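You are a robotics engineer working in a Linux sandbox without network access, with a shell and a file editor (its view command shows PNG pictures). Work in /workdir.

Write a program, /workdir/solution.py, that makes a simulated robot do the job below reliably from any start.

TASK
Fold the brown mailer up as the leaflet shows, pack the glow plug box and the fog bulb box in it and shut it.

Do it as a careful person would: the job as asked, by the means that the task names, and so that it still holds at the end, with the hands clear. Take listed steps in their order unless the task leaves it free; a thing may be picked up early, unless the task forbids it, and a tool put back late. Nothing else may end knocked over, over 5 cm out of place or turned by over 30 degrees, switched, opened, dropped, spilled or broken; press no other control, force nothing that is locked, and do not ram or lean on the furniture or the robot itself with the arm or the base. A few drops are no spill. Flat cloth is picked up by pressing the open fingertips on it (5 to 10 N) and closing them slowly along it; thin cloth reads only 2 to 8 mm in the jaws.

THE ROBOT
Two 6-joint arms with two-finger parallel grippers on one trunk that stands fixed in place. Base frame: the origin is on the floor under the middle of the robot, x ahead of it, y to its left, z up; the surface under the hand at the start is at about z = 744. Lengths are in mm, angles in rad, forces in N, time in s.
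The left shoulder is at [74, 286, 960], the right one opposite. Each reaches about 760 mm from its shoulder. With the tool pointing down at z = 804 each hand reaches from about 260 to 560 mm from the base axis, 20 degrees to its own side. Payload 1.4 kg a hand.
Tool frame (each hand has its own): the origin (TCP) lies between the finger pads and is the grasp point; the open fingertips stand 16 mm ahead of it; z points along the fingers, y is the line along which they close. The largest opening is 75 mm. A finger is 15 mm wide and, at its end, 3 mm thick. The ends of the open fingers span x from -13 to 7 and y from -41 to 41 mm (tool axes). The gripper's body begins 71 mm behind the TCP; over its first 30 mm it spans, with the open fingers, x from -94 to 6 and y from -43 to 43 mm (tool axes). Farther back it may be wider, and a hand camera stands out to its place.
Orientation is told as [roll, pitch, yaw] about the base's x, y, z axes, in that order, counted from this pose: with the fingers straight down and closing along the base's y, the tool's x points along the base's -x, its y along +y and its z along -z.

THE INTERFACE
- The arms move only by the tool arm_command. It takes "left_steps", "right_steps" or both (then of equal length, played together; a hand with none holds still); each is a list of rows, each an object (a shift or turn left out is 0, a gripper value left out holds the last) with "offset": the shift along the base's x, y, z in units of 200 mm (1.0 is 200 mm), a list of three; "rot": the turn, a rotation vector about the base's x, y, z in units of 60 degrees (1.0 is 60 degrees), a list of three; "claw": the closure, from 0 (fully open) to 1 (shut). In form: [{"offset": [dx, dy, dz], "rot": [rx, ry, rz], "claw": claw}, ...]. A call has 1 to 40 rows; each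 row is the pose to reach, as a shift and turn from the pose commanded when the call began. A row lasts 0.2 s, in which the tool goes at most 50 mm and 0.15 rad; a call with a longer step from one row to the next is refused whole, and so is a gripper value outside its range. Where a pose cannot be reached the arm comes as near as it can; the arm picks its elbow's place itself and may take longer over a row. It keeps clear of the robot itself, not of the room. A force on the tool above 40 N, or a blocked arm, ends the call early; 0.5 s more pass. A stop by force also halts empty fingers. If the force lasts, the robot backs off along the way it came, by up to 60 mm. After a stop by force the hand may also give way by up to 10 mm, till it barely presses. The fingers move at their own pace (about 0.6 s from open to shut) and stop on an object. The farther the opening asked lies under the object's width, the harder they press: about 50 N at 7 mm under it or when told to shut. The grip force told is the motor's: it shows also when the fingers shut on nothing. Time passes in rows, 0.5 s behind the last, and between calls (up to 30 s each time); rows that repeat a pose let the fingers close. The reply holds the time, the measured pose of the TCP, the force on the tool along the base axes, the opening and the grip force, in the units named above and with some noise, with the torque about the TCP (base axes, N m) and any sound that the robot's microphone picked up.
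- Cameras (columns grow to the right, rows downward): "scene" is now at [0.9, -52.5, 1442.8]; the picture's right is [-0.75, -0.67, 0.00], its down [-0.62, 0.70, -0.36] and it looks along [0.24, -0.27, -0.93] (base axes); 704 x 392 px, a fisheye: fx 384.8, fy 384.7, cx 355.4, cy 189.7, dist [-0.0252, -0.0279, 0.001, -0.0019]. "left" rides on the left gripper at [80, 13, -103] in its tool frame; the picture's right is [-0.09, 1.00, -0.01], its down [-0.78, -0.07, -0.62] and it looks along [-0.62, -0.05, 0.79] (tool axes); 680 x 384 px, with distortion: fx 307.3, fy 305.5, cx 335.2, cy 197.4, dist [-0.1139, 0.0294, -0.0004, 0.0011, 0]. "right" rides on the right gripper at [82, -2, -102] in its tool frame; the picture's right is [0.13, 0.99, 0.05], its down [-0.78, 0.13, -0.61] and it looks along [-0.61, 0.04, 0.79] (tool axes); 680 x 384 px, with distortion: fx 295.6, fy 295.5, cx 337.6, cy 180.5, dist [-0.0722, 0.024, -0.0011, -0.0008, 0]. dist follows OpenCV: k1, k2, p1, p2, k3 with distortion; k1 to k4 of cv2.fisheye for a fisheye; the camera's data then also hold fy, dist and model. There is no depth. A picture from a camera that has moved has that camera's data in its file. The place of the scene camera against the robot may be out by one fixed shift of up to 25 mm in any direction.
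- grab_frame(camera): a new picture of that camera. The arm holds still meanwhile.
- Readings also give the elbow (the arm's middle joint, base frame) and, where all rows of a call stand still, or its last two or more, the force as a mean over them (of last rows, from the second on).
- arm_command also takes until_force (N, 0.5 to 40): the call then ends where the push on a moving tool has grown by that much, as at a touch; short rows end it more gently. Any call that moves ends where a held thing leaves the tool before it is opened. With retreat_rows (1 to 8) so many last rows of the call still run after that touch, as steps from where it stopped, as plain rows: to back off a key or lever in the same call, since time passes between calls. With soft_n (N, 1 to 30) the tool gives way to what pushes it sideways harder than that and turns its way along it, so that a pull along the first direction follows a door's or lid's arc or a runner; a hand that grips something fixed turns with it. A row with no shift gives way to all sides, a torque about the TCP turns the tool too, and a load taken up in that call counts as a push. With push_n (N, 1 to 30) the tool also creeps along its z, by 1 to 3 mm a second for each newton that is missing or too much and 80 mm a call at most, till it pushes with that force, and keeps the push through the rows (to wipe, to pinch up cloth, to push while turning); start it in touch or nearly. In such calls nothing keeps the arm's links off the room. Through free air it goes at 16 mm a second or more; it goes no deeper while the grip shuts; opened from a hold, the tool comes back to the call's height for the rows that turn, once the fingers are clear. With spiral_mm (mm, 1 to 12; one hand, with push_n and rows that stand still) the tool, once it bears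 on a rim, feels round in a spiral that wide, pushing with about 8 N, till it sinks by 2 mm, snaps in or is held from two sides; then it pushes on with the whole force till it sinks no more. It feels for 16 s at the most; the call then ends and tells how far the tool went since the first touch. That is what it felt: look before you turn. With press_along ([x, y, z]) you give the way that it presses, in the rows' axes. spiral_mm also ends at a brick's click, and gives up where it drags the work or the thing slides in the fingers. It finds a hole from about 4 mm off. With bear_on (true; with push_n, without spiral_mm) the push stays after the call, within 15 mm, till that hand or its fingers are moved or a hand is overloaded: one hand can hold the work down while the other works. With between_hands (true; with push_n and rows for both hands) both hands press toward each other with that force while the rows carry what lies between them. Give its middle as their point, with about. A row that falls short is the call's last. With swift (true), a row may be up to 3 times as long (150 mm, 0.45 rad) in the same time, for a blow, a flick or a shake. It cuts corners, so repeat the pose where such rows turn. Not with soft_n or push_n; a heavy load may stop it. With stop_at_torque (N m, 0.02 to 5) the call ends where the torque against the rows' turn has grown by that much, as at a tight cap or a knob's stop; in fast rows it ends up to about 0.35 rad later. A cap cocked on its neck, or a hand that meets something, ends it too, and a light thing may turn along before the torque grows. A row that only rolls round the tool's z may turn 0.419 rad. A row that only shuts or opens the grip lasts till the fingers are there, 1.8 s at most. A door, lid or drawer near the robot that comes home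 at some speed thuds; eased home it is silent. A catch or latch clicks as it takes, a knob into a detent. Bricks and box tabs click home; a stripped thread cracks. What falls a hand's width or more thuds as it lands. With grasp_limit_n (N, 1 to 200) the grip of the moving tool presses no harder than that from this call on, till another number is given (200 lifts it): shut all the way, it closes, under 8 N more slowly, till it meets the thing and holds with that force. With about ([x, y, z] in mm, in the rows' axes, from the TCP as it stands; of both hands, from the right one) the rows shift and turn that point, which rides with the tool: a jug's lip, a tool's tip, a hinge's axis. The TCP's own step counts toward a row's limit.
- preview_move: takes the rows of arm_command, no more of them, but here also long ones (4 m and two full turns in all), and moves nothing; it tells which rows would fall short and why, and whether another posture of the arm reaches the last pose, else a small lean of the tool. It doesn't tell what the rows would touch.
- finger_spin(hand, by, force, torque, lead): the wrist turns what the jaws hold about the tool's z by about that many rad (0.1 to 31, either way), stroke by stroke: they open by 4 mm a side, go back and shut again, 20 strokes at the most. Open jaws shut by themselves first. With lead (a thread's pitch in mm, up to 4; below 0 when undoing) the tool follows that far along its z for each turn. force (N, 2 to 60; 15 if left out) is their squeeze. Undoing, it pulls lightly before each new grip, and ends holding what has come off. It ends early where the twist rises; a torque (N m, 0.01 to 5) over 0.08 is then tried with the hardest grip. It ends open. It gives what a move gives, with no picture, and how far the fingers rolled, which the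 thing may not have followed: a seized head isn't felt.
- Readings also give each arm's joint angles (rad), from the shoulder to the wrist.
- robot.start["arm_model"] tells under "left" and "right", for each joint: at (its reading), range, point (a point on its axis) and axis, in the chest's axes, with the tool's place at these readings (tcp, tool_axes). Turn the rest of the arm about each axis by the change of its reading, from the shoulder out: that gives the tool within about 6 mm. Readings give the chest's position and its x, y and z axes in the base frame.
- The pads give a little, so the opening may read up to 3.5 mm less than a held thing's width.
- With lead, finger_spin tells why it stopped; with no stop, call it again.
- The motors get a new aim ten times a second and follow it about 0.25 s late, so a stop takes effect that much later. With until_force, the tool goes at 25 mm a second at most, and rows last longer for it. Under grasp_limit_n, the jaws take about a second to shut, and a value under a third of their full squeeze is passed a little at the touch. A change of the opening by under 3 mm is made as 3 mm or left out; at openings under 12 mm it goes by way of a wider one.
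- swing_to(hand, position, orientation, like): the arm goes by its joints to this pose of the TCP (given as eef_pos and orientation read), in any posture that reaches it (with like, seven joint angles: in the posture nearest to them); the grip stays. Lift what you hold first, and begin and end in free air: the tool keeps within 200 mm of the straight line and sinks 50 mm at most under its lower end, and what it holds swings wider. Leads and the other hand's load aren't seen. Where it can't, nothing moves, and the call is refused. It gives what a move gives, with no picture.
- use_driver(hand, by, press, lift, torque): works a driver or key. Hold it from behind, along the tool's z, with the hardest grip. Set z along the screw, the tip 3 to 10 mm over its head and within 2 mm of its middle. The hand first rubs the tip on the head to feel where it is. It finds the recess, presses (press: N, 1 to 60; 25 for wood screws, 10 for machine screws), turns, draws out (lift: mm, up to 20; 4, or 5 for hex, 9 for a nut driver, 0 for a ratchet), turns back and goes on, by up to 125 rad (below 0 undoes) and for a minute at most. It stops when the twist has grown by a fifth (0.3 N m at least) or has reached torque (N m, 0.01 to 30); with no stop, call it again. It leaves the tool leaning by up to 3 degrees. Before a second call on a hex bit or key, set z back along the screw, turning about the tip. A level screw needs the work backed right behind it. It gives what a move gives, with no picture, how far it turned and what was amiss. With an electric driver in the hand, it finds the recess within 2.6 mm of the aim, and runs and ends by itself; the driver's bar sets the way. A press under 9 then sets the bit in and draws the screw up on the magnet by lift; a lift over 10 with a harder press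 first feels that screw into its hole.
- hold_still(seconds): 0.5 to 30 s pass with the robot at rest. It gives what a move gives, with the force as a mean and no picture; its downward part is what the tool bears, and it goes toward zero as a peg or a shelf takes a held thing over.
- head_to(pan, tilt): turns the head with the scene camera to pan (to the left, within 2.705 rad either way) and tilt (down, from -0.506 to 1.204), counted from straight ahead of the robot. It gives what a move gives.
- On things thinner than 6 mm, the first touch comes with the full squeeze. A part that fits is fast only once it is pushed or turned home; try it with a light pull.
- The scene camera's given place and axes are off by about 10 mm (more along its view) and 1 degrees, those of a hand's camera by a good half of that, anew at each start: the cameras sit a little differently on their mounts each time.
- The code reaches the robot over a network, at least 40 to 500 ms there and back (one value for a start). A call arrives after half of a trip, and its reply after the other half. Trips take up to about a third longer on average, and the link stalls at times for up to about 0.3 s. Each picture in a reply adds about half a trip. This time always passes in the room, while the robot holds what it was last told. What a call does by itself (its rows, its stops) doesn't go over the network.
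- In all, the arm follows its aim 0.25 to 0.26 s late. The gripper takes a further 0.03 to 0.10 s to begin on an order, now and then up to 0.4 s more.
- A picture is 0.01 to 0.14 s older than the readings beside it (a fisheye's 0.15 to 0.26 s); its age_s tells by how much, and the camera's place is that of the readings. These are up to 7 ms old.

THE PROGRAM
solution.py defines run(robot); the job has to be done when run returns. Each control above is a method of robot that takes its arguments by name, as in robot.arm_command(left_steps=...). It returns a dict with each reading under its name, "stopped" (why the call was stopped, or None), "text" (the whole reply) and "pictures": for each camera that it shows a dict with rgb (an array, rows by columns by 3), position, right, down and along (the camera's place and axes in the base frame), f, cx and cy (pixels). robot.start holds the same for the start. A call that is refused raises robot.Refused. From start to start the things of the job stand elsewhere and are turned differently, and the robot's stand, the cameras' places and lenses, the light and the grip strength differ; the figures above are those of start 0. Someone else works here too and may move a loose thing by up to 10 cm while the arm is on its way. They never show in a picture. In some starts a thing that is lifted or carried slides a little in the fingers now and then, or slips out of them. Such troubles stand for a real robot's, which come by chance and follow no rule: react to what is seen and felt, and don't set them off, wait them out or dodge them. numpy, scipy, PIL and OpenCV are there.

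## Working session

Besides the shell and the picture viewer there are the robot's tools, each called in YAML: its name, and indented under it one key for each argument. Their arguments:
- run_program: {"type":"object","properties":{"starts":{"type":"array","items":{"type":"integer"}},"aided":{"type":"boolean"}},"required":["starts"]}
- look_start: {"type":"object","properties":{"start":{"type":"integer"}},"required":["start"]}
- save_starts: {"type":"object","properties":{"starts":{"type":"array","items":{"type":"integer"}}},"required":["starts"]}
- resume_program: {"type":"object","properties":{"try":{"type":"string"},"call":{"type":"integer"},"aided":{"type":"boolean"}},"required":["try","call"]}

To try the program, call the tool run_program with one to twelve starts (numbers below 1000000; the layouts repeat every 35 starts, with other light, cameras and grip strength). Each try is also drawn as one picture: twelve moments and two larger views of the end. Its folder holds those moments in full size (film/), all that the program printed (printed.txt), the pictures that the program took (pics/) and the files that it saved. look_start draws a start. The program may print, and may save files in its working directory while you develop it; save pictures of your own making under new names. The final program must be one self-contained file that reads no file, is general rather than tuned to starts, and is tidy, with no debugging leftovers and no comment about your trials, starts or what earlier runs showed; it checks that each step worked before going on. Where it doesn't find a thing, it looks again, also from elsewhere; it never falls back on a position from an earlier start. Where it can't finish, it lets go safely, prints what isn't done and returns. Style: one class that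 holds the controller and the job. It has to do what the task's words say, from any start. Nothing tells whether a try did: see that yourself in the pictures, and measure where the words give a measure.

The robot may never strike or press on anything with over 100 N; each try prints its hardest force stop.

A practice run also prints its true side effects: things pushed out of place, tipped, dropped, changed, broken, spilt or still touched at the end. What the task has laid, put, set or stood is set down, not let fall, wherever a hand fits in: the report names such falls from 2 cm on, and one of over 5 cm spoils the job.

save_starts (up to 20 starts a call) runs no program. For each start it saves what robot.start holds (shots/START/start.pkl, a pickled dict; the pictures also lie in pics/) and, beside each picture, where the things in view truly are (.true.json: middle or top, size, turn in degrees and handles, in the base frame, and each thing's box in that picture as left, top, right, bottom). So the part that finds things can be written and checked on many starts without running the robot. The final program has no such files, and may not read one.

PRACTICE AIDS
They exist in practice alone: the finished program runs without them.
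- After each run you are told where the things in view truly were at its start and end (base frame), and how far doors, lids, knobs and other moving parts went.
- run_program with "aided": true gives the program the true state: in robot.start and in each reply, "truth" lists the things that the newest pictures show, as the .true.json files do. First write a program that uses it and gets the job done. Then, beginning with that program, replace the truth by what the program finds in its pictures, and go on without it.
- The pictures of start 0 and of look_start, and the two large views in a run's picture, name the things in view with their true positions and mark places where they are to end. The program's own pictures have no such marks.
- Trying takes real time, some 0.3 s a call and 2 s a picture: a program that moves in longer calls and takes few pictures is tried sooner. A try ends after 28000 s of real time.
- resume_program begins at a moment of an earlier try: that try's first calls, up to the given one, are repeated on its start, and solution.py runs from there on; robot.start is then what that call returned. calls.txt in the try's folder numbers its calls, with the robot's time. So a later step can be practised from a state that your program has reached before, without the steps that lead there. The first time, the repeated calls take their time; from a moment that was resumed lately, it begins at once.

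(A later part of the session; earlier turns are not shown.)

View /workdir/tmp/a.png

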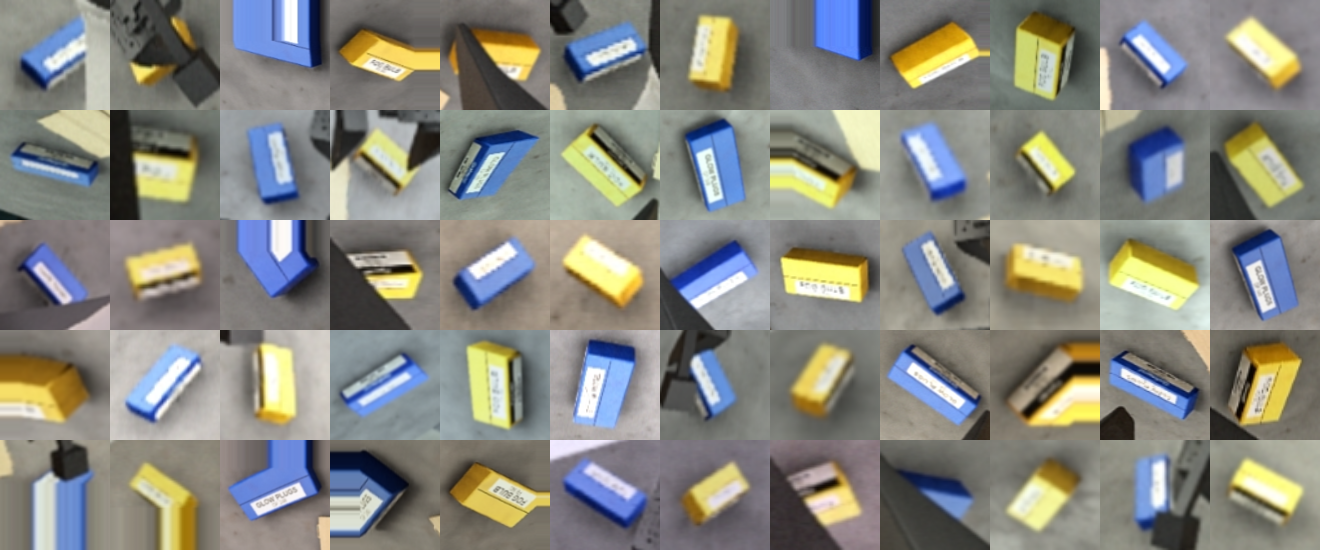

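```bash
cd /workdir && ls && wc -l src/* dev/* && cat src/a_head.py
```

```text
__pycache__
dev
pics
runs
shots
solution.py
src
start0
tmp
  304 src/a_head.py
  148 src/b_motion.py
   89 src/c_calib.py
   21 src/d_slide.py
  211 src/e_fold.py
   66 src/g_lid.py
   26 dev/base0.py
   79 dev/base1.py
    8 dev/build.py
   63 dev/dry.py
   79 dev/flat.py
   16 dev/geo.py
   70 dev/harness.py
   42 dev/kin.py
   29 dev/kin2.py
    3 dev/rk.py
 1254 total
"""Folds a flat mailer up, packs the glow plug box and the fog bulb box in it and shuts it.

Lengths are in mm and angles in degrees, except for joints and rotation vectors (rad). A pose is a
4 x 4 matrix; a hand's pose is that of the middle between its fingertips. The mailer's frame lies on
the table under the middle of its floor, with x toward the lid and y to the left.
"""
import re

import cv2
import numpy as np
from scipy.ndimage import gaussian_filter1d, map_coordinates
from scipy.optimize import least_squares
from scipy.spatial.transform import Rotation

inv = np.linalg.inv
norm = np.linalg.norm

# ---------------------------------------------------------------------------------------- the robot
SIDE = {'left': 1, 'right': -1}
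OTHER = {'left': 'right', 'right': 'left'}
DOWN = np.diag([-1., 1., -1.])
TIP_AHEAD = 16.                           # from the TCP to the fingertips
WRIST_TO_TIP = np.array([44, 0, 182.3])
UPPER_ARM, FOREARM, FOREARM_BEND, WRIST_DROP = 264., np.hypot(245, 60), np.arctan2(60, 245), 74.
JOINT_LOW = np.array([-2.58, -1.536, .035, -1.536, -1.536, -2.059])
JOINT_HIGH = np.array([2.58, 2.059, 3.054, 1.536, 1.536, 2.059])
JOINT_STIFFNESS = np.array([250, 280, 280, 14, 11, 10]) * 1e3    # N mm a rad
JOINT_LAG = np.array([0, 0, 0, .85, .85, .85])                   # rows
OPEN = 75.
MOST_ROWS = 40
HAND_BALLS = np.array([[84, 0, -128, 31], [-44, 0, -100, 64], [-44, 0, -182, 50]])   # camera, body, wrist
FINGER_CORNERS = np.array([[5.5, -38.7, 0], [5.5, 38.7, 0]])   # what a hand's camera sees foremost
# How far an arm's readings may be out: shift, turn, six joints, shift and turn of its camera.
ARM_DOUBT = np.r_[[6] * 3, [.012] * 3, .012, .006, .008, [.04] * 3, [6] * 3, [.01] * 3]

# --------------------------------------------------------------------------------------- the mailer
CARD = 3.                                 # thickness
# The left half of each panel on the flat blank: parent, hinge (axis across it, place), outline.
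HALF_PANELS = {
    'floor': (None, None, [(-56.5, 0), (-56.5, 98), (56.5, 98), (56.5, 0)]),
    'front': ('floor', (0, -56.5), [(-98.5, 0), (-101.7, 7.8), (-109.5, 11), (-109.5, 95.5),
                                    (-56.5, 95.5), (-56.5, 0)]),
    'back': ('floor', (0, 56.5), [(56.5, 0), (56.5, 95.5), (109.5, 95.5), (109.5, 0)]),
    'lid': ('back', (0, 109.5), [(109.5, 0), (109.5, 88), (220, 88), (220, 0)]),
    'flap': ('lid', (0, 220), [(220, 0), (220, 83.2), (249, 83.2), (257, 79.5), (263.5, 73),
                               (267, 64), (267, 0)]),
    'front ear': ('front', (1, 94.7), [(-108, 95), (-106, 123), (-92, 148.2), (-63.5, 148.2),
                                       (-59.5, 144), (-59.5, 95)]),
    'back ear': ('back', (1, 94.7), [(59.5, 95), (59.5, 144), (63.5, 148.2), (92, 148.2),
                                     (106, 123), (108, 95)]),
    'outer': ('floor', (1, 98), [(-58, 98), (-58, 151.5), (58, 151.5), (58, 98)]),
    'top': ('outer', (1, 151.5), [(-54, 151.5), (-53.7, 158), (53.7, 158), (54, 151.5)]),
    'inner': ('top', (1, 158), [(-53.7, 158), (-51, 209.7), (-40.5, 209.7), (-38.5, 212.5),
                                (-21, 212.5), (-19, 209.7), (19, 209.7), (21, 212.5), (38.5, 212.5),
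                                (40.5, 209.7), (51, 209.7), (53.7, 158)]),
    'wing': ('lid', (1, 86.7), [(112.5, 87), (113.5, 95), (117, 102), (123.5, 110), (133, 117.3),
                                (144, 124), (158, 131.5), (197.5, 131.5), (212.5, 87)]),
}
LID_GRIP, WING_GRIP = (135, 70, 0), (166, 58, 4)


class Failure(Exception):
    """A step could not be done."""


# ----------------------------------------------------------------------------------------- geometry
def turn(vector):
    return Rotation.from_rotvec(vector).as_matrix()


def pose(place=(0, 0, 0), axes=np.eye(3), point=(0, 0, 0)):
    """The pose with these axes that has its own point at the place."""
    result = np.eye(4)
    result[:3, :3] = axes
    result[:3, 3] = np.asarray(place, float) - axes @ np.asarray(point, float)
    return result


def from_vector(vector):
    return pose(vector[:3], turn(vector[3:6]))


def to_vector(frame):
    return np.r_[frame[:3, 3], Rotation.from_matrix(frame[:3, :3]).as_rotvec()]


def flat_pose(x, y, z, yaw):
    return pose((x, y, z), turn([0, 0, np.radians(yaw)]))


def yaw_of(frame):
    return np.degrees(np.arctan2(frame[1, 0], frame[0, 0]))


def carry(frame, points):
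    return np.asarray(points, float) @ frame[:3, :3].T + frame[:3, 3]


def sin(angle):
    return np.sin(np.radians(angle))


def cos(angle):
    return np.cos(np.radians(angle))


def aim(yaw=0., tilt=0., toward=0.):
    """A hand's axes: pointing down, turned by yaw, then tilted to point toward a bearing."""
    lean = np.radians(tilt) * np.array([sin(toward), -cos(toward), 0])
    return turn(lean) @ turn([0, 0, np.radians(yaw)]) @ DOWN


def pitched(axes, pitch):
    """These axes swung to point farther ahead."""
    return turn([0, -np.radians(pitch), 0]) @ axes


def between(start, end, share):
    twist = Rotation.from_matrix(end[:3, :3] @ start[:3, :3].T).as_rotvec()
    return pose(start[:3, 3] + share * (end - start)[:3, 3], turn(share * twist) @ start[:3, :3])


def joints_for(hand, tip):
    """The joint angles for a pose, and their least room to a limit (below 0 if out of reach)."""
    axes = tip[:3, :3]
    wrist = tip[:3, 3] - axes @ WRIST_TO_TIP - [60, 300 * SIDE[hand], 960]
    bearing = np.arctan2(wrist[1], wrist[0])
    pitch, sway, roll = Rotation.from_matrix(turn([0, 0, -bearing]) @ axes @ DOWN).as_euler('YXZ')
    out = np.hypot(wrist[0], wrist[1]) - 20 + WRIST_DROP * np.sin(pitch)
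    up = wrist[2] + WRIST_DROP * np.cos(pitch)
    stretch = (out ** 2 + up ** 2 - UPPER_ARM ** 2 - FOREARM ** 2) / (2 * UPPER_ARM * FOREARM)
    bend = np.arccos(np.clip(stretch, -1, 1))
    shoulder = np.arctan2(out, up) - np.arctan2(FOREARM * np.sin(bend), UPPER_ARM + FOREARM * np.cos(bend))
    elbow = bend + FOREARM_BEND
    joints = np.array([bearing, shoulder, elbow, pitch + np.pi - shoulder - elbow, sway, roll])
    room = min((joints - JOINT_LOW).min(), (JOINT_HIGH - joints).min(), bend - .15 - max(stretch - 1, 0))
    return joints, room


def pose_for(hand, joints):
    bearing, shoulder, elbow, wrist, sway, roll = joints
    pitch, forearm = shoulder + elbow + wrist - np.pi, shoulder + elbow - FOREARM_BEND
    out = 20 + UPPER_ARM * np.sin(shoulder) + FOREARM * np.sin(forearm) - WRIST_DROP * np.sin(pitch)
    up = UPPER_ARM * np.cos(shoulder) + FOREARM * np.cos(forearm) - WRIST_DROP * np.cos(pitch)
    axes = turn([0, 0, bearing]) @ Rotation.from_euler('YXZ', [pitch, sway, roll]).as_matrix() @ DOWN
    place = (60 + out * np.cos(bearing), 300 * SIDE[hand] + out * np.sin(bearing), 960 + up)
    return pose(place, axes, -WRIST_TO_TIP)


def beam_room(tip):
    """How far a hand at this pose stays from the beam that carries the arms."""
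    x, _, z = carry(tip, HAND_BALLS[:, :3]).T
    return min(np.hypot(np.maximum(x - 156, 0), np.maximum(abs(z - 890) - 30, 0)) - HAND_BALLS[:, 3])


def whole_panels():
    """name -> (parent, point on the hinge, axis that folds it up, outline running clockwise)"""
    panels = {}
    for name, (parent, hinge, half) in HALF_PANELS.items():
        left = np.array(half, float)
        right = left[::-1] * [1, -1]
        across, place = hinge or (0, 1)
        if across == 0:
            panels[name] = (parent, np.array([place, 0, CARD / 2]), np.array([0, -np.sign(place), 0]),
                            np.vstack([left, right[1:-1]]))
            continue
        for side, sign in SIDE.items():
            panels[f'{side} {name}'] = (parent if parent in panels else f'{side} {parent}',
                                        np.array([0, sign * place, CARD / 2]), np.array([sign, 0, 0]),
                                        left if sign > 0 else right)
    return panels


PANELS = whole_panels()


def panel_poses(folds):
    """Where the points of each panel of the flat blank get to when the creases are at these angles."""
    poses = {None: np.eye(4)}
    for name, (parent, point, axis, _) in PANELS.items():
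        poses[name] = poses[parent] @ pose(point, turn(np.radians(folds.get(name, 0)) * axis), point)
    return poses


def on_panel(name, point, *angles):
    """Where a point of a (left) panel is with the creases from the floor out to it at these angles."""
    chain = [name if name in PANELS else 'left ' + name]
    while PANELS[chain[0]][0] != 'floor':
        chain.insert(0, PANELS[chain[0]][0])
    return carry(panel_poses(dict(zip(chain, angles)))[chain[-1]], point)


def blank_rim(step=4.):
    """Points along the flat blank's upper edge and the outward direction at each."""
    outlines = [panel[3].astype(np.float32) for panel in PANELS.values()]
    rim = []
    for outline in outlines:
        for a, b in zip(outline, np.roll(outline, -1, 0)):
            count = int(norm(b - a) / step)
            out = np.array([a[1] - b[1], b[0] - a[0]]) / norm(b - a)
            for point in a + np.outer((np.arange(count) + .5) / max(count, 1), b - a):
                if all(cv2.pointPolygonTest(other, tuple(point + 5 * out), True) < -3 for other in outlines):
                    rim.append([*point, CARD, *out, 0])
    return np.hsplit(np.array(rim), 2)


RIM, RIM_OUT = blank_rim()


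# ----------------------------------------------------------------------------------------- pictures
def stated_camera(picture):
    axes = np.array([picture['right'], picture['down'], picture['along']]).T
    u, _, v = np.linalg.svd(axes)
    return pose(picture['position'], u @ v)


def project(picture, camera, points):
    """Pixels of points; NaN for those far outside the lens's field."""
    seen = carry(inv(camera), points)
    depth = np.where(np.hypot(seen[..., 0], seen[..., 1]) < 1.9 * seen[..., 2], seen[..., 2], np.nan)
    x, y, k = seen[..., 0] / depth, seen[..., 1] / depth, picture['dist']
    r2 = x * x + y * y + 1e-18
    if picture['model'] == 'fisheye':
        angle = np.arctan(np.sqrt(r2))
        scale = angle * np.polyval([*k[::-1], 1], angle ** 2) / np.sqrt(r2)
        x, y = x * scale, y * scale
    else:
        scale = np.polyval([k[4], k[1], k[0], 1], r2)
        x, y = (x * scale + 2 * k[2] * x * y + k[3] * (r2 + 2 * x * x),
                y * scale + 2 * k[3] * x * y + k[2] * (r2 + 2 * y * y))
    return np.stack([picture['f'] * x + picture['cx'], picture['fy'] * y + picture['cy']], -1)


def sample(image, pixels):
    pixels = np.nan_to_num(pixels, nan=-9.)
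    return map_coordinates(image, [pixels[..., 1], pixels[..., 0]], order=1, cval=np.nan)


def warmth_and_light(picture):
    """Per pixel, how far the colour leans from blue toward brown and yellow, and how bright it is."""
    rgb = cv2.GaussianBlur(picture['rgb'].astype(np.float32), (0, 0), .8)
    return np.log((rgb[..., 0] + .5 * rgb[..., 1] + 12) / (1.5 * rgb[..., 2] + 12)), rgb.mean(2)


def register_on_blank(picture, camera, reach=70):
    """Moves a camera (in the mailer's frame) till the flat blank's edge lies as in its picture.

    Gives the camera and the number of edge points that agree."""
    warmth, light = warmth_and_light(picture)
    inside, outside = (project(picture, camera, RIM + way * RIM_OUT) for way in (-25, 40))
    values = np.array([[sample(image, pixels) for image in (warmth, light)] for pixels in (inside, outside)])
    on, off = (part[:, np.isfinite(part[0])] for part in values)
    if on.shape[1] < 60:
        return camera, 0
    card = np.median(on[:, on[1] > .7 * np.percentile(on[1], 85)], 1)
    off = off[:, (off[1] > .35 * card[1]) & (off[0] < card[0] - .12)]
    if off.shape[1] < 20:
        return camera, 0
    table = np.median(off, 1)
    dark = cv2.morphologyEx(np.uint8(light < .55 * table[1]), cv2.MORPH_OPEN, np.ones((9, 9)))
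    hidden = cv2.dilate(dark, np.ones((5, 5))) > 0
    coarse = np.where(hidden, np.nan, 20. * (warmth > (card[0] + table[0]) / 2) * (light > .5 * card[1]))
    fine = np.where(hidden, np.nan, picture['rgb'] @ np.array([1, .3, -.6]))
    doubt, change = np.array([15, 15, 15, .08, .08, .08]), np.zeros(6)
    for span in [s for s in (70, 50, 35, 25, 15, 10, 6, 4, 3, 3) if s <= reach]:
        rough = span > 6
        view = camera @ from_vector(change * doubt)
        pixels = project(picture, view, RIM)
        along = project(picture, view, RIM + np.cross([0, 0, 1], RIM_OUT)) - pixels
        out = np.c_[-along[:, 1], along[:, 0]] / norm(along, axis=1)[:, None]
        steps = np.arange(-span - 4, span + 4.01, 1 if rough else .25)
        profiles = sample(coarse if rough else fine, pixels[:, None] + steps[:, None] * out[:, None])
        drop = np.nan_to_num(-gaussian_filter1d(profiles, 2 if rough else 3, order=1, truncate=2.5))
        drop[:, abs(steps) > span] = 0
        offset = steps[(drop * np.exp(-.5 * rough * (steps / span) ** 2)).argmax(1)]
        found = (drop.max(1) > 1.5) & (abs(offset) < span)
        slopes = np.array([((project(picture, view @ from_vector(1e-3 * doubt * unit), RIM) - pixels) * out)
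                           .sum(1)[found] / 1e-3 for unit in np.eye(6)]).T
        step, misses = robust_step(np.nan_to_num(slopes), offset[found], change, max(span / 6, .5), 6 if rough else 1)
        change += step
    return camera @ from_vector(change * doubt), int((abs(misses) < 1).sum())


def robust_step(slopes, offsets, change, scale, redundancy=1.):
    """One step of a fit that ignores stray offsets and draws the change toward zero."""
    step = np.zeros(len(change))
    for width in (3, 3, 3, 1, 1, 1, 1, 1):
        weighted = slopes.T / (1 + ((offsets - slopes @ step) / (scale * width)) ** 2) / (scale ** 2 * redundancy)
        step = np.linalg.solve(weighted @ slopes + np.eye(len(change)), weighted @ offsets - change)
    return step, offsets - slopes @ step


def find_fingertip(brightest, near):
    """The foremost pixel of the dark finger near a pixel; the fingers point up in the picture."""
    size, zoom = 80, 4
    patch = cv2.getRectSubPix(brightest, (size, size), tuple(near))
    patch = cv2.resize(patch, None, fx=zoom, fy=zoom, interpolation=cv2.INTER_CUBIC)
    dark = np.uint8(patch < (np.percentile(patch, 2) + np.percentile(patch, 55)) / 2)
    labels = cv2.connectedComponents(cv2.morphologyEx(dark, cv2.MORPH_OPEN, np.ones((5, 5))))[1]
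    rows, columns = np.nonzero(labels == 1 + np.bincount(labels[-1], minlength=2)[1:].argmax())
    tip = np.array([columns[rows < rows.min() + zoom].mean(), rows.min() - .5])
    return near + (tip + .5) / zoom - size / 2
```

```bash
cd /workdir && cat src/b_motion.py src/c_calib.py src/d_slide.py
```

```text
class MailerJob:
    """The controller of the two arms and the job that they do."""

    def __init__(self, robot):
        self.robot = robot
        self.reading = robot.start
        self.arm_error = {hand: np.zeros(len(ARM_DOUBT)) for hand in SIDE}
        self.mount = {hand: inv(self.read_pose(hand)) @ stated_camera(robot.start['pictures'][hand])
                      for hand in SIDE}
        self.ordered = {hand: self.read_pose(hand) for hand in SIDE}
        self.opening = {hand: OPEN for hand in SIDE}
        self.mailer = pose((400, 0, 742))     # till it is seen, a frame over the table to move the hands in
        self.folds = {}
        self.clicks = 0
        self.scene_camera = None

    # ------------------------------------------------------------------------------------- motion
    def read_pose(self, hand):
        axes = Rotation.from_euler('xyz', self.reading[hand + '_orientation']).as_matrix() @ DOWN
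        return pose(self.reading[hand + '_eef_pos'], axes, (0, 0, -TIP_AHEAD))

    @staticmethod
    def corrected(hand, read, error):
        """Where a hand truly is when it reads this pose."""
        tip = pose_for(hand, joints_for(hand, read)[0] + error[6:12])
        return pose(tip[:3, 3] + error[:3], turn(error[3:6]) @ tip[:3, :3])

    def as_read(self, hand, tip):
        """What a hand reads when it is at this pose in the mailer's frame, and its joints' room."""
        error, tip = self.arm_error[hand], self.mailer @ tip
        joints, room = joints_for(hand, pose(tip[:3, 3] - error[:3], turn(-error[3:6]) @ tip[:3, :3]))
        read = pose_for(hand, joints - error[6:12])
        return read, min(room + .06, joints_for(hand, read)[1])

    def where(self, hand):
        """The hand's pose in the mailer's frame."""
        return inv(self.mailer) @ self.corrected(hand, self.read_pose(hand), self.arm_error[hand])

    def goal(self, hand):
        """The pose last ordered, in the mailer's frame."""
        return inv(self.mailer) @ self.corrected(hand, self.ordered[hand], self.arm_error[hand])

    def within_reach(self, hand, tip, point=(0, 0, 0), room=.03):
        """The pose, leaning about its point as far as the robot's beam and the wrist's range demand."""
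        place = carry(tip, point)
        for _ in range(40):
            if beam_room(self.as_read(hand, tip)[0]) > 20:
                break
            tip = pose(place, turn(.015 * self.mailer[1, :3]) @ tip[:3, :3], point)
        out = place - carry(inv(self.mailer), (60, 300 * SIDE[hand], 0))
        for tilt in range(50):
            leaning = pose(place, aim(0, tilt, np.degrees(np.arctan2(out[1], out[0]))) @ DOWN @ tip[:3, :3], point)
            if self.as_read(hand, leaning)[1] > room:
                return leaning
        return tip

    def station(self, hand, place, axes, opening=0., finger=0, force=None):
        """What to order for a fingertip (-1, 1 or 0 for the middle) to be at a place and push with a force.

        The place's height is that of the tip's lowest corner. The joints are springs, so the force
        comes from ordering them beyond the place."""
        point = np.array([-1.5, finger * opening / 2, 0])
        faces = (0, 3 * finger) if finger else (-opening / 2 - 3, opening / 2 + 3)
        tip = self.within_reach(hand, pose(place, axes, point), point, .05)
        tip[2, 3] -= min(tip[2, :3] @ (x, y, 0) for x in (-8, 8) for y in faces)
        if force is None:
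            return tip, opening
        joints = joints_for(hand, self.mailer @ tip)[0]
        places = np.array([carry(pose_for(hand, joints + nudge), point) for nudge in 1e-4 * np.eye(7, 6)])
        torques = (places[:6] - places[6]) / 1e-4 @ self.mailer[:3, :3] @ force
        return inv(self.mailer) @ pose_for(hand, joints + torques / JOINT_STIFFNESS), opening

    def sided(self, hand, place, axes, opening=0., finger=0, force=None):
        """A station told as for the left hand; the right hand gets its mirror image."""
        flip = np.diag([1, SIDE[hand], 1])
        return self.station(hand, flip @ place, flip @ axes @ flip, opening, finger * SIDE[hand],
                            None if force is None else flip @ force)

    def move(self, paths, pace=40., rest=0, **options):
        """Plays a path for each named hand, all in step, and tells whether they ran to their ends.

        A path is a list of stations in the mailer's frame: poses, or pairs of pose and opening.
        A row goes pace mm at most and turns in proportion; rest rows of standing still follow."""
        swing = .035 + pace / 450
        rows = {hand: [(self.goal(hand), self.opening[hand])] for hand in paths}
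        for stations in zip(*paths.values()):
            legs, count = {}, 1
            for hand, station in zip(paths, stations):
                start, was = rows[hand][-1]
                end, opening = station if isinstance(station, tuple) else (station, was)
                step = to_vector(inv(start) @ end)
                count = max(count, int(np.ceil(max(norm(step[:3]) / pace, norm(step[3:]) / swing) - 1e-6)))
                legs[hand] = start, end, was, opening
            for hand, (start, end, was, opening) in legs.items():
                rows[hand] += [(between(start, end, share), was + share * (opening - was))
                               for share in np.arange(1, count + 1) / count]
        return self.play({hand: self.with_lead(hand, path + path[-1:] * (rest + 1)) for hand, path in rows.items()}, options)

    def with_lead(self, hand, path):
        """The poses to order for a path. The wrist's joints are slower than the arm's, so they are sent ahead."""
        joints = np.array([joints_for(hand, self.as_read(hand, self.within_reach(hand, tip))[0])[0] for tip, _ in path])
        joints[0] = joints_for(hand, self.ordered[hand])[0]
        for share in (1, .7, .4, .2, 0):
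            reads = [pose_for(hand, row) for row in joints + share * JOINT_LAG * np.gradient(joints, axis=0)][1:]
            steps = np.array([to_vector(inv(a) @ b) for a, b in zip([self.ordered[hand]] + reads, reads)])
            if norm(steps[:, :3], axis=1).max() < 47 and norm(steps[:, 3:], axis=1).max() < .148:
                break
        return [(read, opening) for read, (_, opening) in zip(reads, path[1:])]

    def play(self, rows, options):
        """Sends rows to the arms. Card that springs out of the jaws ends a call, which is then taken up again."""
        length = len(next(iter(rows.values())))
        if length > MOST_ROWS:
            return all(self.play({hand: path[first:first + MOST_ROWS] for hand, path in rows.items()}, options)
                       for first in range(0, length, MOST_ROWS))
        meant = {hand: rows.get(hand, [(self.ordered[hand], self.opening[hand])] * length) for hand in SIDE}
        steps = {}
        for hand, path in rows.items():
            start = self.ordered[hand]
            steps[hand + '_steps'] = [
                {'offset': ((read - start)[:3, 3] - TIP_AHEAD * (read - start)[:3, 2]).dot(1 / 200).tolist(),
                 'rot': (to_vector(read @ inv(start))[3:] / np.radians(60)).tolist(),
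                 'claw': float(np.clip(1 - opening / OPEN, 0, 1))} for read, opening in path]
        self.reading = self.robot.arm_command(**steps, **options)
        self.clicks += self.reading['text'].count('click')
        stopped = self.reading['stopped'] or ''
        for hand, path in rows.items():
            self.ordered[hand], self.opening[hand] = path[-1]
        short = [hand for hand in SIDE if stopped or f'{hand} hand out of reach' in self.reading['text']]
        self.ordered.update({hand: self.read_pose(hand) for hand in short})
        if 'left the tool' not in stopped:
            return not short
        row = min(int(re.search(r'\d+', stopped)[0]), length) - 1
        return self.play({hand: [(between(self.ordered[hand], path[row][0], share), path[row][1])
                                 for share in (1 / 3, 2 / 3)] + path[row:] for hand, path in meant.items()}, options)

    def shift(self, hand, by, **options):
        return self.move({hand: [pose(by) @ self.goal(hand)]}, **options)

    def in_room(self, place, axes):
        """A pose given in the robot's base frame, in the mailer's frame."""
        return inv(self.mailer) @ pose(place, axes)

    def park(self, *hands):
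        """Takes hands out of the head camera's view of the table."""
        self.move({hand: [(self.in_room((230, 400 * SIDE[hand], 960), aim(30 * SIDE[hand])), OPEN)]
                   for hand in hands or SIDE})

    # -------------------------------------------------------------- the flat blank as a yardstick
    def picture(self, camera):
        return self.robot.grab_frame(camera=camera)['pictures'][camera]

    def top_view(self, picture, image, cell, height):
        """An image of the head camera laid out on a level plane: rows along x from 0, columns along y from -800."""
        x, y = np.mgrid[0:1000:cell, -800:800:cell]
        return sample(image, project(picture, self.scene_camera, np.stack([x, y, 0 * x + height], -1)))

    def search_blank(self, picture):
        """The flat blank's rough pose in a picture of the head camera, or None."""
        cell, half, height = 5, 60, self.mailer[2, 3]
        warmth, light = (self.top_view(picture, image, cell, height) for image in warmth_and_light(picture))
        middle = np.s_[60:140, 80:240]
        warmth = warmth - np.nanpercentile(warmth[middle], 35)
        card = np.float32((warmth > .15) & (warmth < .8) & (light > np.nanpercentile(light[middle], 45)))
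        card, best = np.pad(card, half), (.6, None)
        for yaw in range(0, 360, 3):
            shape = np.zeros((2 * half + 1, 2 * half + 1), np.float32)
            for *_, outline in PANELS.values():
                corners = outline @ flat_pose(0, 0, 0, yaw)[:2, :2].T / cell + half
                cv2.fillPoly(shape, [np.int32(np.round(16 * corners[:, ::-1]))], 1, shift=4)
            scores = cv2.matchTemplate(card, 2 * shape - cv2.dilate(shape, np.ones((9, 9))), cv2.TM_CCORR)
            row, column = np.unravel_index(scores.argmax(), scores.shape)
            if scores.max() / shape.sum() > best[0]:
                best = scores.max() / shape.sum(), flat_pose(row * cell, column * cell - 800, height, yaw)
        return best[1]

    def find_blank(self):
        """Turns the head till it has the flat blank in view."""
        self.park()
        for pan, tilt in ((0, 1.03), (.3, 1.03), (-.3, 1.03), (0, .8)):
            self.reading = self.robot.head_to(pan=pan, tilt=tilt)
            picture = self.picture('scene')
            self.scene_camera = stated_camera(picture)
            found = self.search_blank(picture)
            if found is not None:
                self.mailer = found
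                return
        raise Failure('the flat mailer is nowhere to be seen')

    def calibrate(self):
        """Looks at the blank from many sides and works out the errors of both arms and all cameras."""
        views = [((330, 130, 130), 0, 0, 0), ((340, 130, 70), 10, 28, 10), ((430, 170, 100), -10, 25, -70),
                 ((400, 200, 60), -10, 45, -80), ((480, 170, 100), -70, 22, -45), ((420, 160, 110), -120, 8, -110),
                 ((390, 230, 80), -90, 20, -90), ((340, 160, 80), -50, 0, 0)]
        middle = carry(self.mailer, (50, 0, 0))
        shift = np.array([np.clip(middle[0] - 450, -70, 20), np.clip(middle[1], -70, 70), middle[2]])
        shots = {hand: [] for hand in SIDE}
        for place, yaw, tilt, toward in views:
            self.move({hand: [self.in_room(shift + np.multiply(place, (1, sign, 1)), aim(sign * yaw, tilt, sign * toward))]
                       for hand, sign in SIDE.items()}, rest=1)
            for hand in SIDE:
                shots[hand].append(self.picture(hand))
        sights, tips = {}, {}
        for hand, pictures in shots.items():
            fits = [register_on_blank(picture, inv(self.mailer) @ stated_camera(picture)) for picture in pictures]
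            sights[hand] = [(stated_camera(picture) @ inv(self.mount[hand]), camera)
                            for picture, (camera, agreeing) in zip(pictures, fits) if agreeing > 80]
            brightest = np.float32(np.max([picture['rgb'][..., 0] for picture in pictures], 0))
            tips[hand] = [find_fingertip(brightest, near)
                          for near in project(pictures[0], self.mount[hand], FINGER_CORNERS)]
        if min(map(len, sights.values())) < 5:
            return False

        def unpack(x):
            return self.mailer @ flat_pose(*x[:4]), dict(zip(SIDE, x[4:].reshape(2, -1) * ARM_DOUBT))

        def misses(x):
            mailer, errors = unpack(x)
            result = []
            for hand, error in errors.items():
                mount = self.mount[hand] @ from_vector(error[12:])
                result += list((project(shots[hand][0], mount, FINGER_CORNERS) - tips[hand]).ravel() / .4)
                for read, camera in sights[hand]:
                    miss = to_vector(mount @ inv(mailer @ camera) @ self.corrected(hand, read, error))
                    result += list(miss / [.7, .7, .7, .003, .003, .003])
            return np.r_[x[4:], result]

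        fit = least_squares(misses, np.zeros(4 + 2 * len(ARM_DOUBT)), loss='soft_l1', f_scale=2.5, max_nfev=25)
        self.mailer, self.arm_error = unpack(fit.x)
        camera, agreeing = self.overview()
        self.scene_camera = self.mailer @ camera
        return agreeing > 200 and np.percentile(abs(fit.fun), 90) < 3

    def overview(self):
        self.park()
        return register_on_blank(self.picture('scene'), inv(self.mailer) @ self.scene_camera, 25)

    # ------------------------------------------------------------------------- sliding the mailer
    def slide(self, spots, target, over=30):
        """Presses shut fingers on spots of the mailer and takes it along to a pose on the table."""
        start, middle = self.mailer, np.mean([(*spot, CARD) for spot in spots.values()], 0)
        twist = yaw_of(inv(start) @ target)
        way = [pose((1 - share) * carry(start, middle) + share * carry(target, middle),
                    turn([0, 0, np.radians(yaw_of(start) + share * twist)]), middle) for share in np.linspace(0, 1, 7)]
        places = {hand: np.array([carry(inv(start) @ frame, (*spot, CARD)) for frame in way])
                  for hand, spot in spots.items()}

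        def at(hand, step, height=0., press=0., drag=0.):
            heading = np.gradient(places[hand], axis=0)[step]
            return self.station(hand, places[hand][step] + (0, 0, height), start[:3, :3].T @ aim(),
                                force=drag * heading / (norm(heading) + .5) - (0, 0, press))

        self.move({hand: [at(hand, 0, over)] for hand in spots})
        self.move({hand: [at(hand, 0, 5), at(hand, 0, 0, 8)] + [at(hand, step, 0, 8, 5) for step in range(len(way))]
                   for hand in spots}, pace=16)
        self.move({hand: [pose((0, 0, rise)) @ self.where(hand) for rise in (0, over)] for hand in spots}, pace=16)
        self.mailer = target
```

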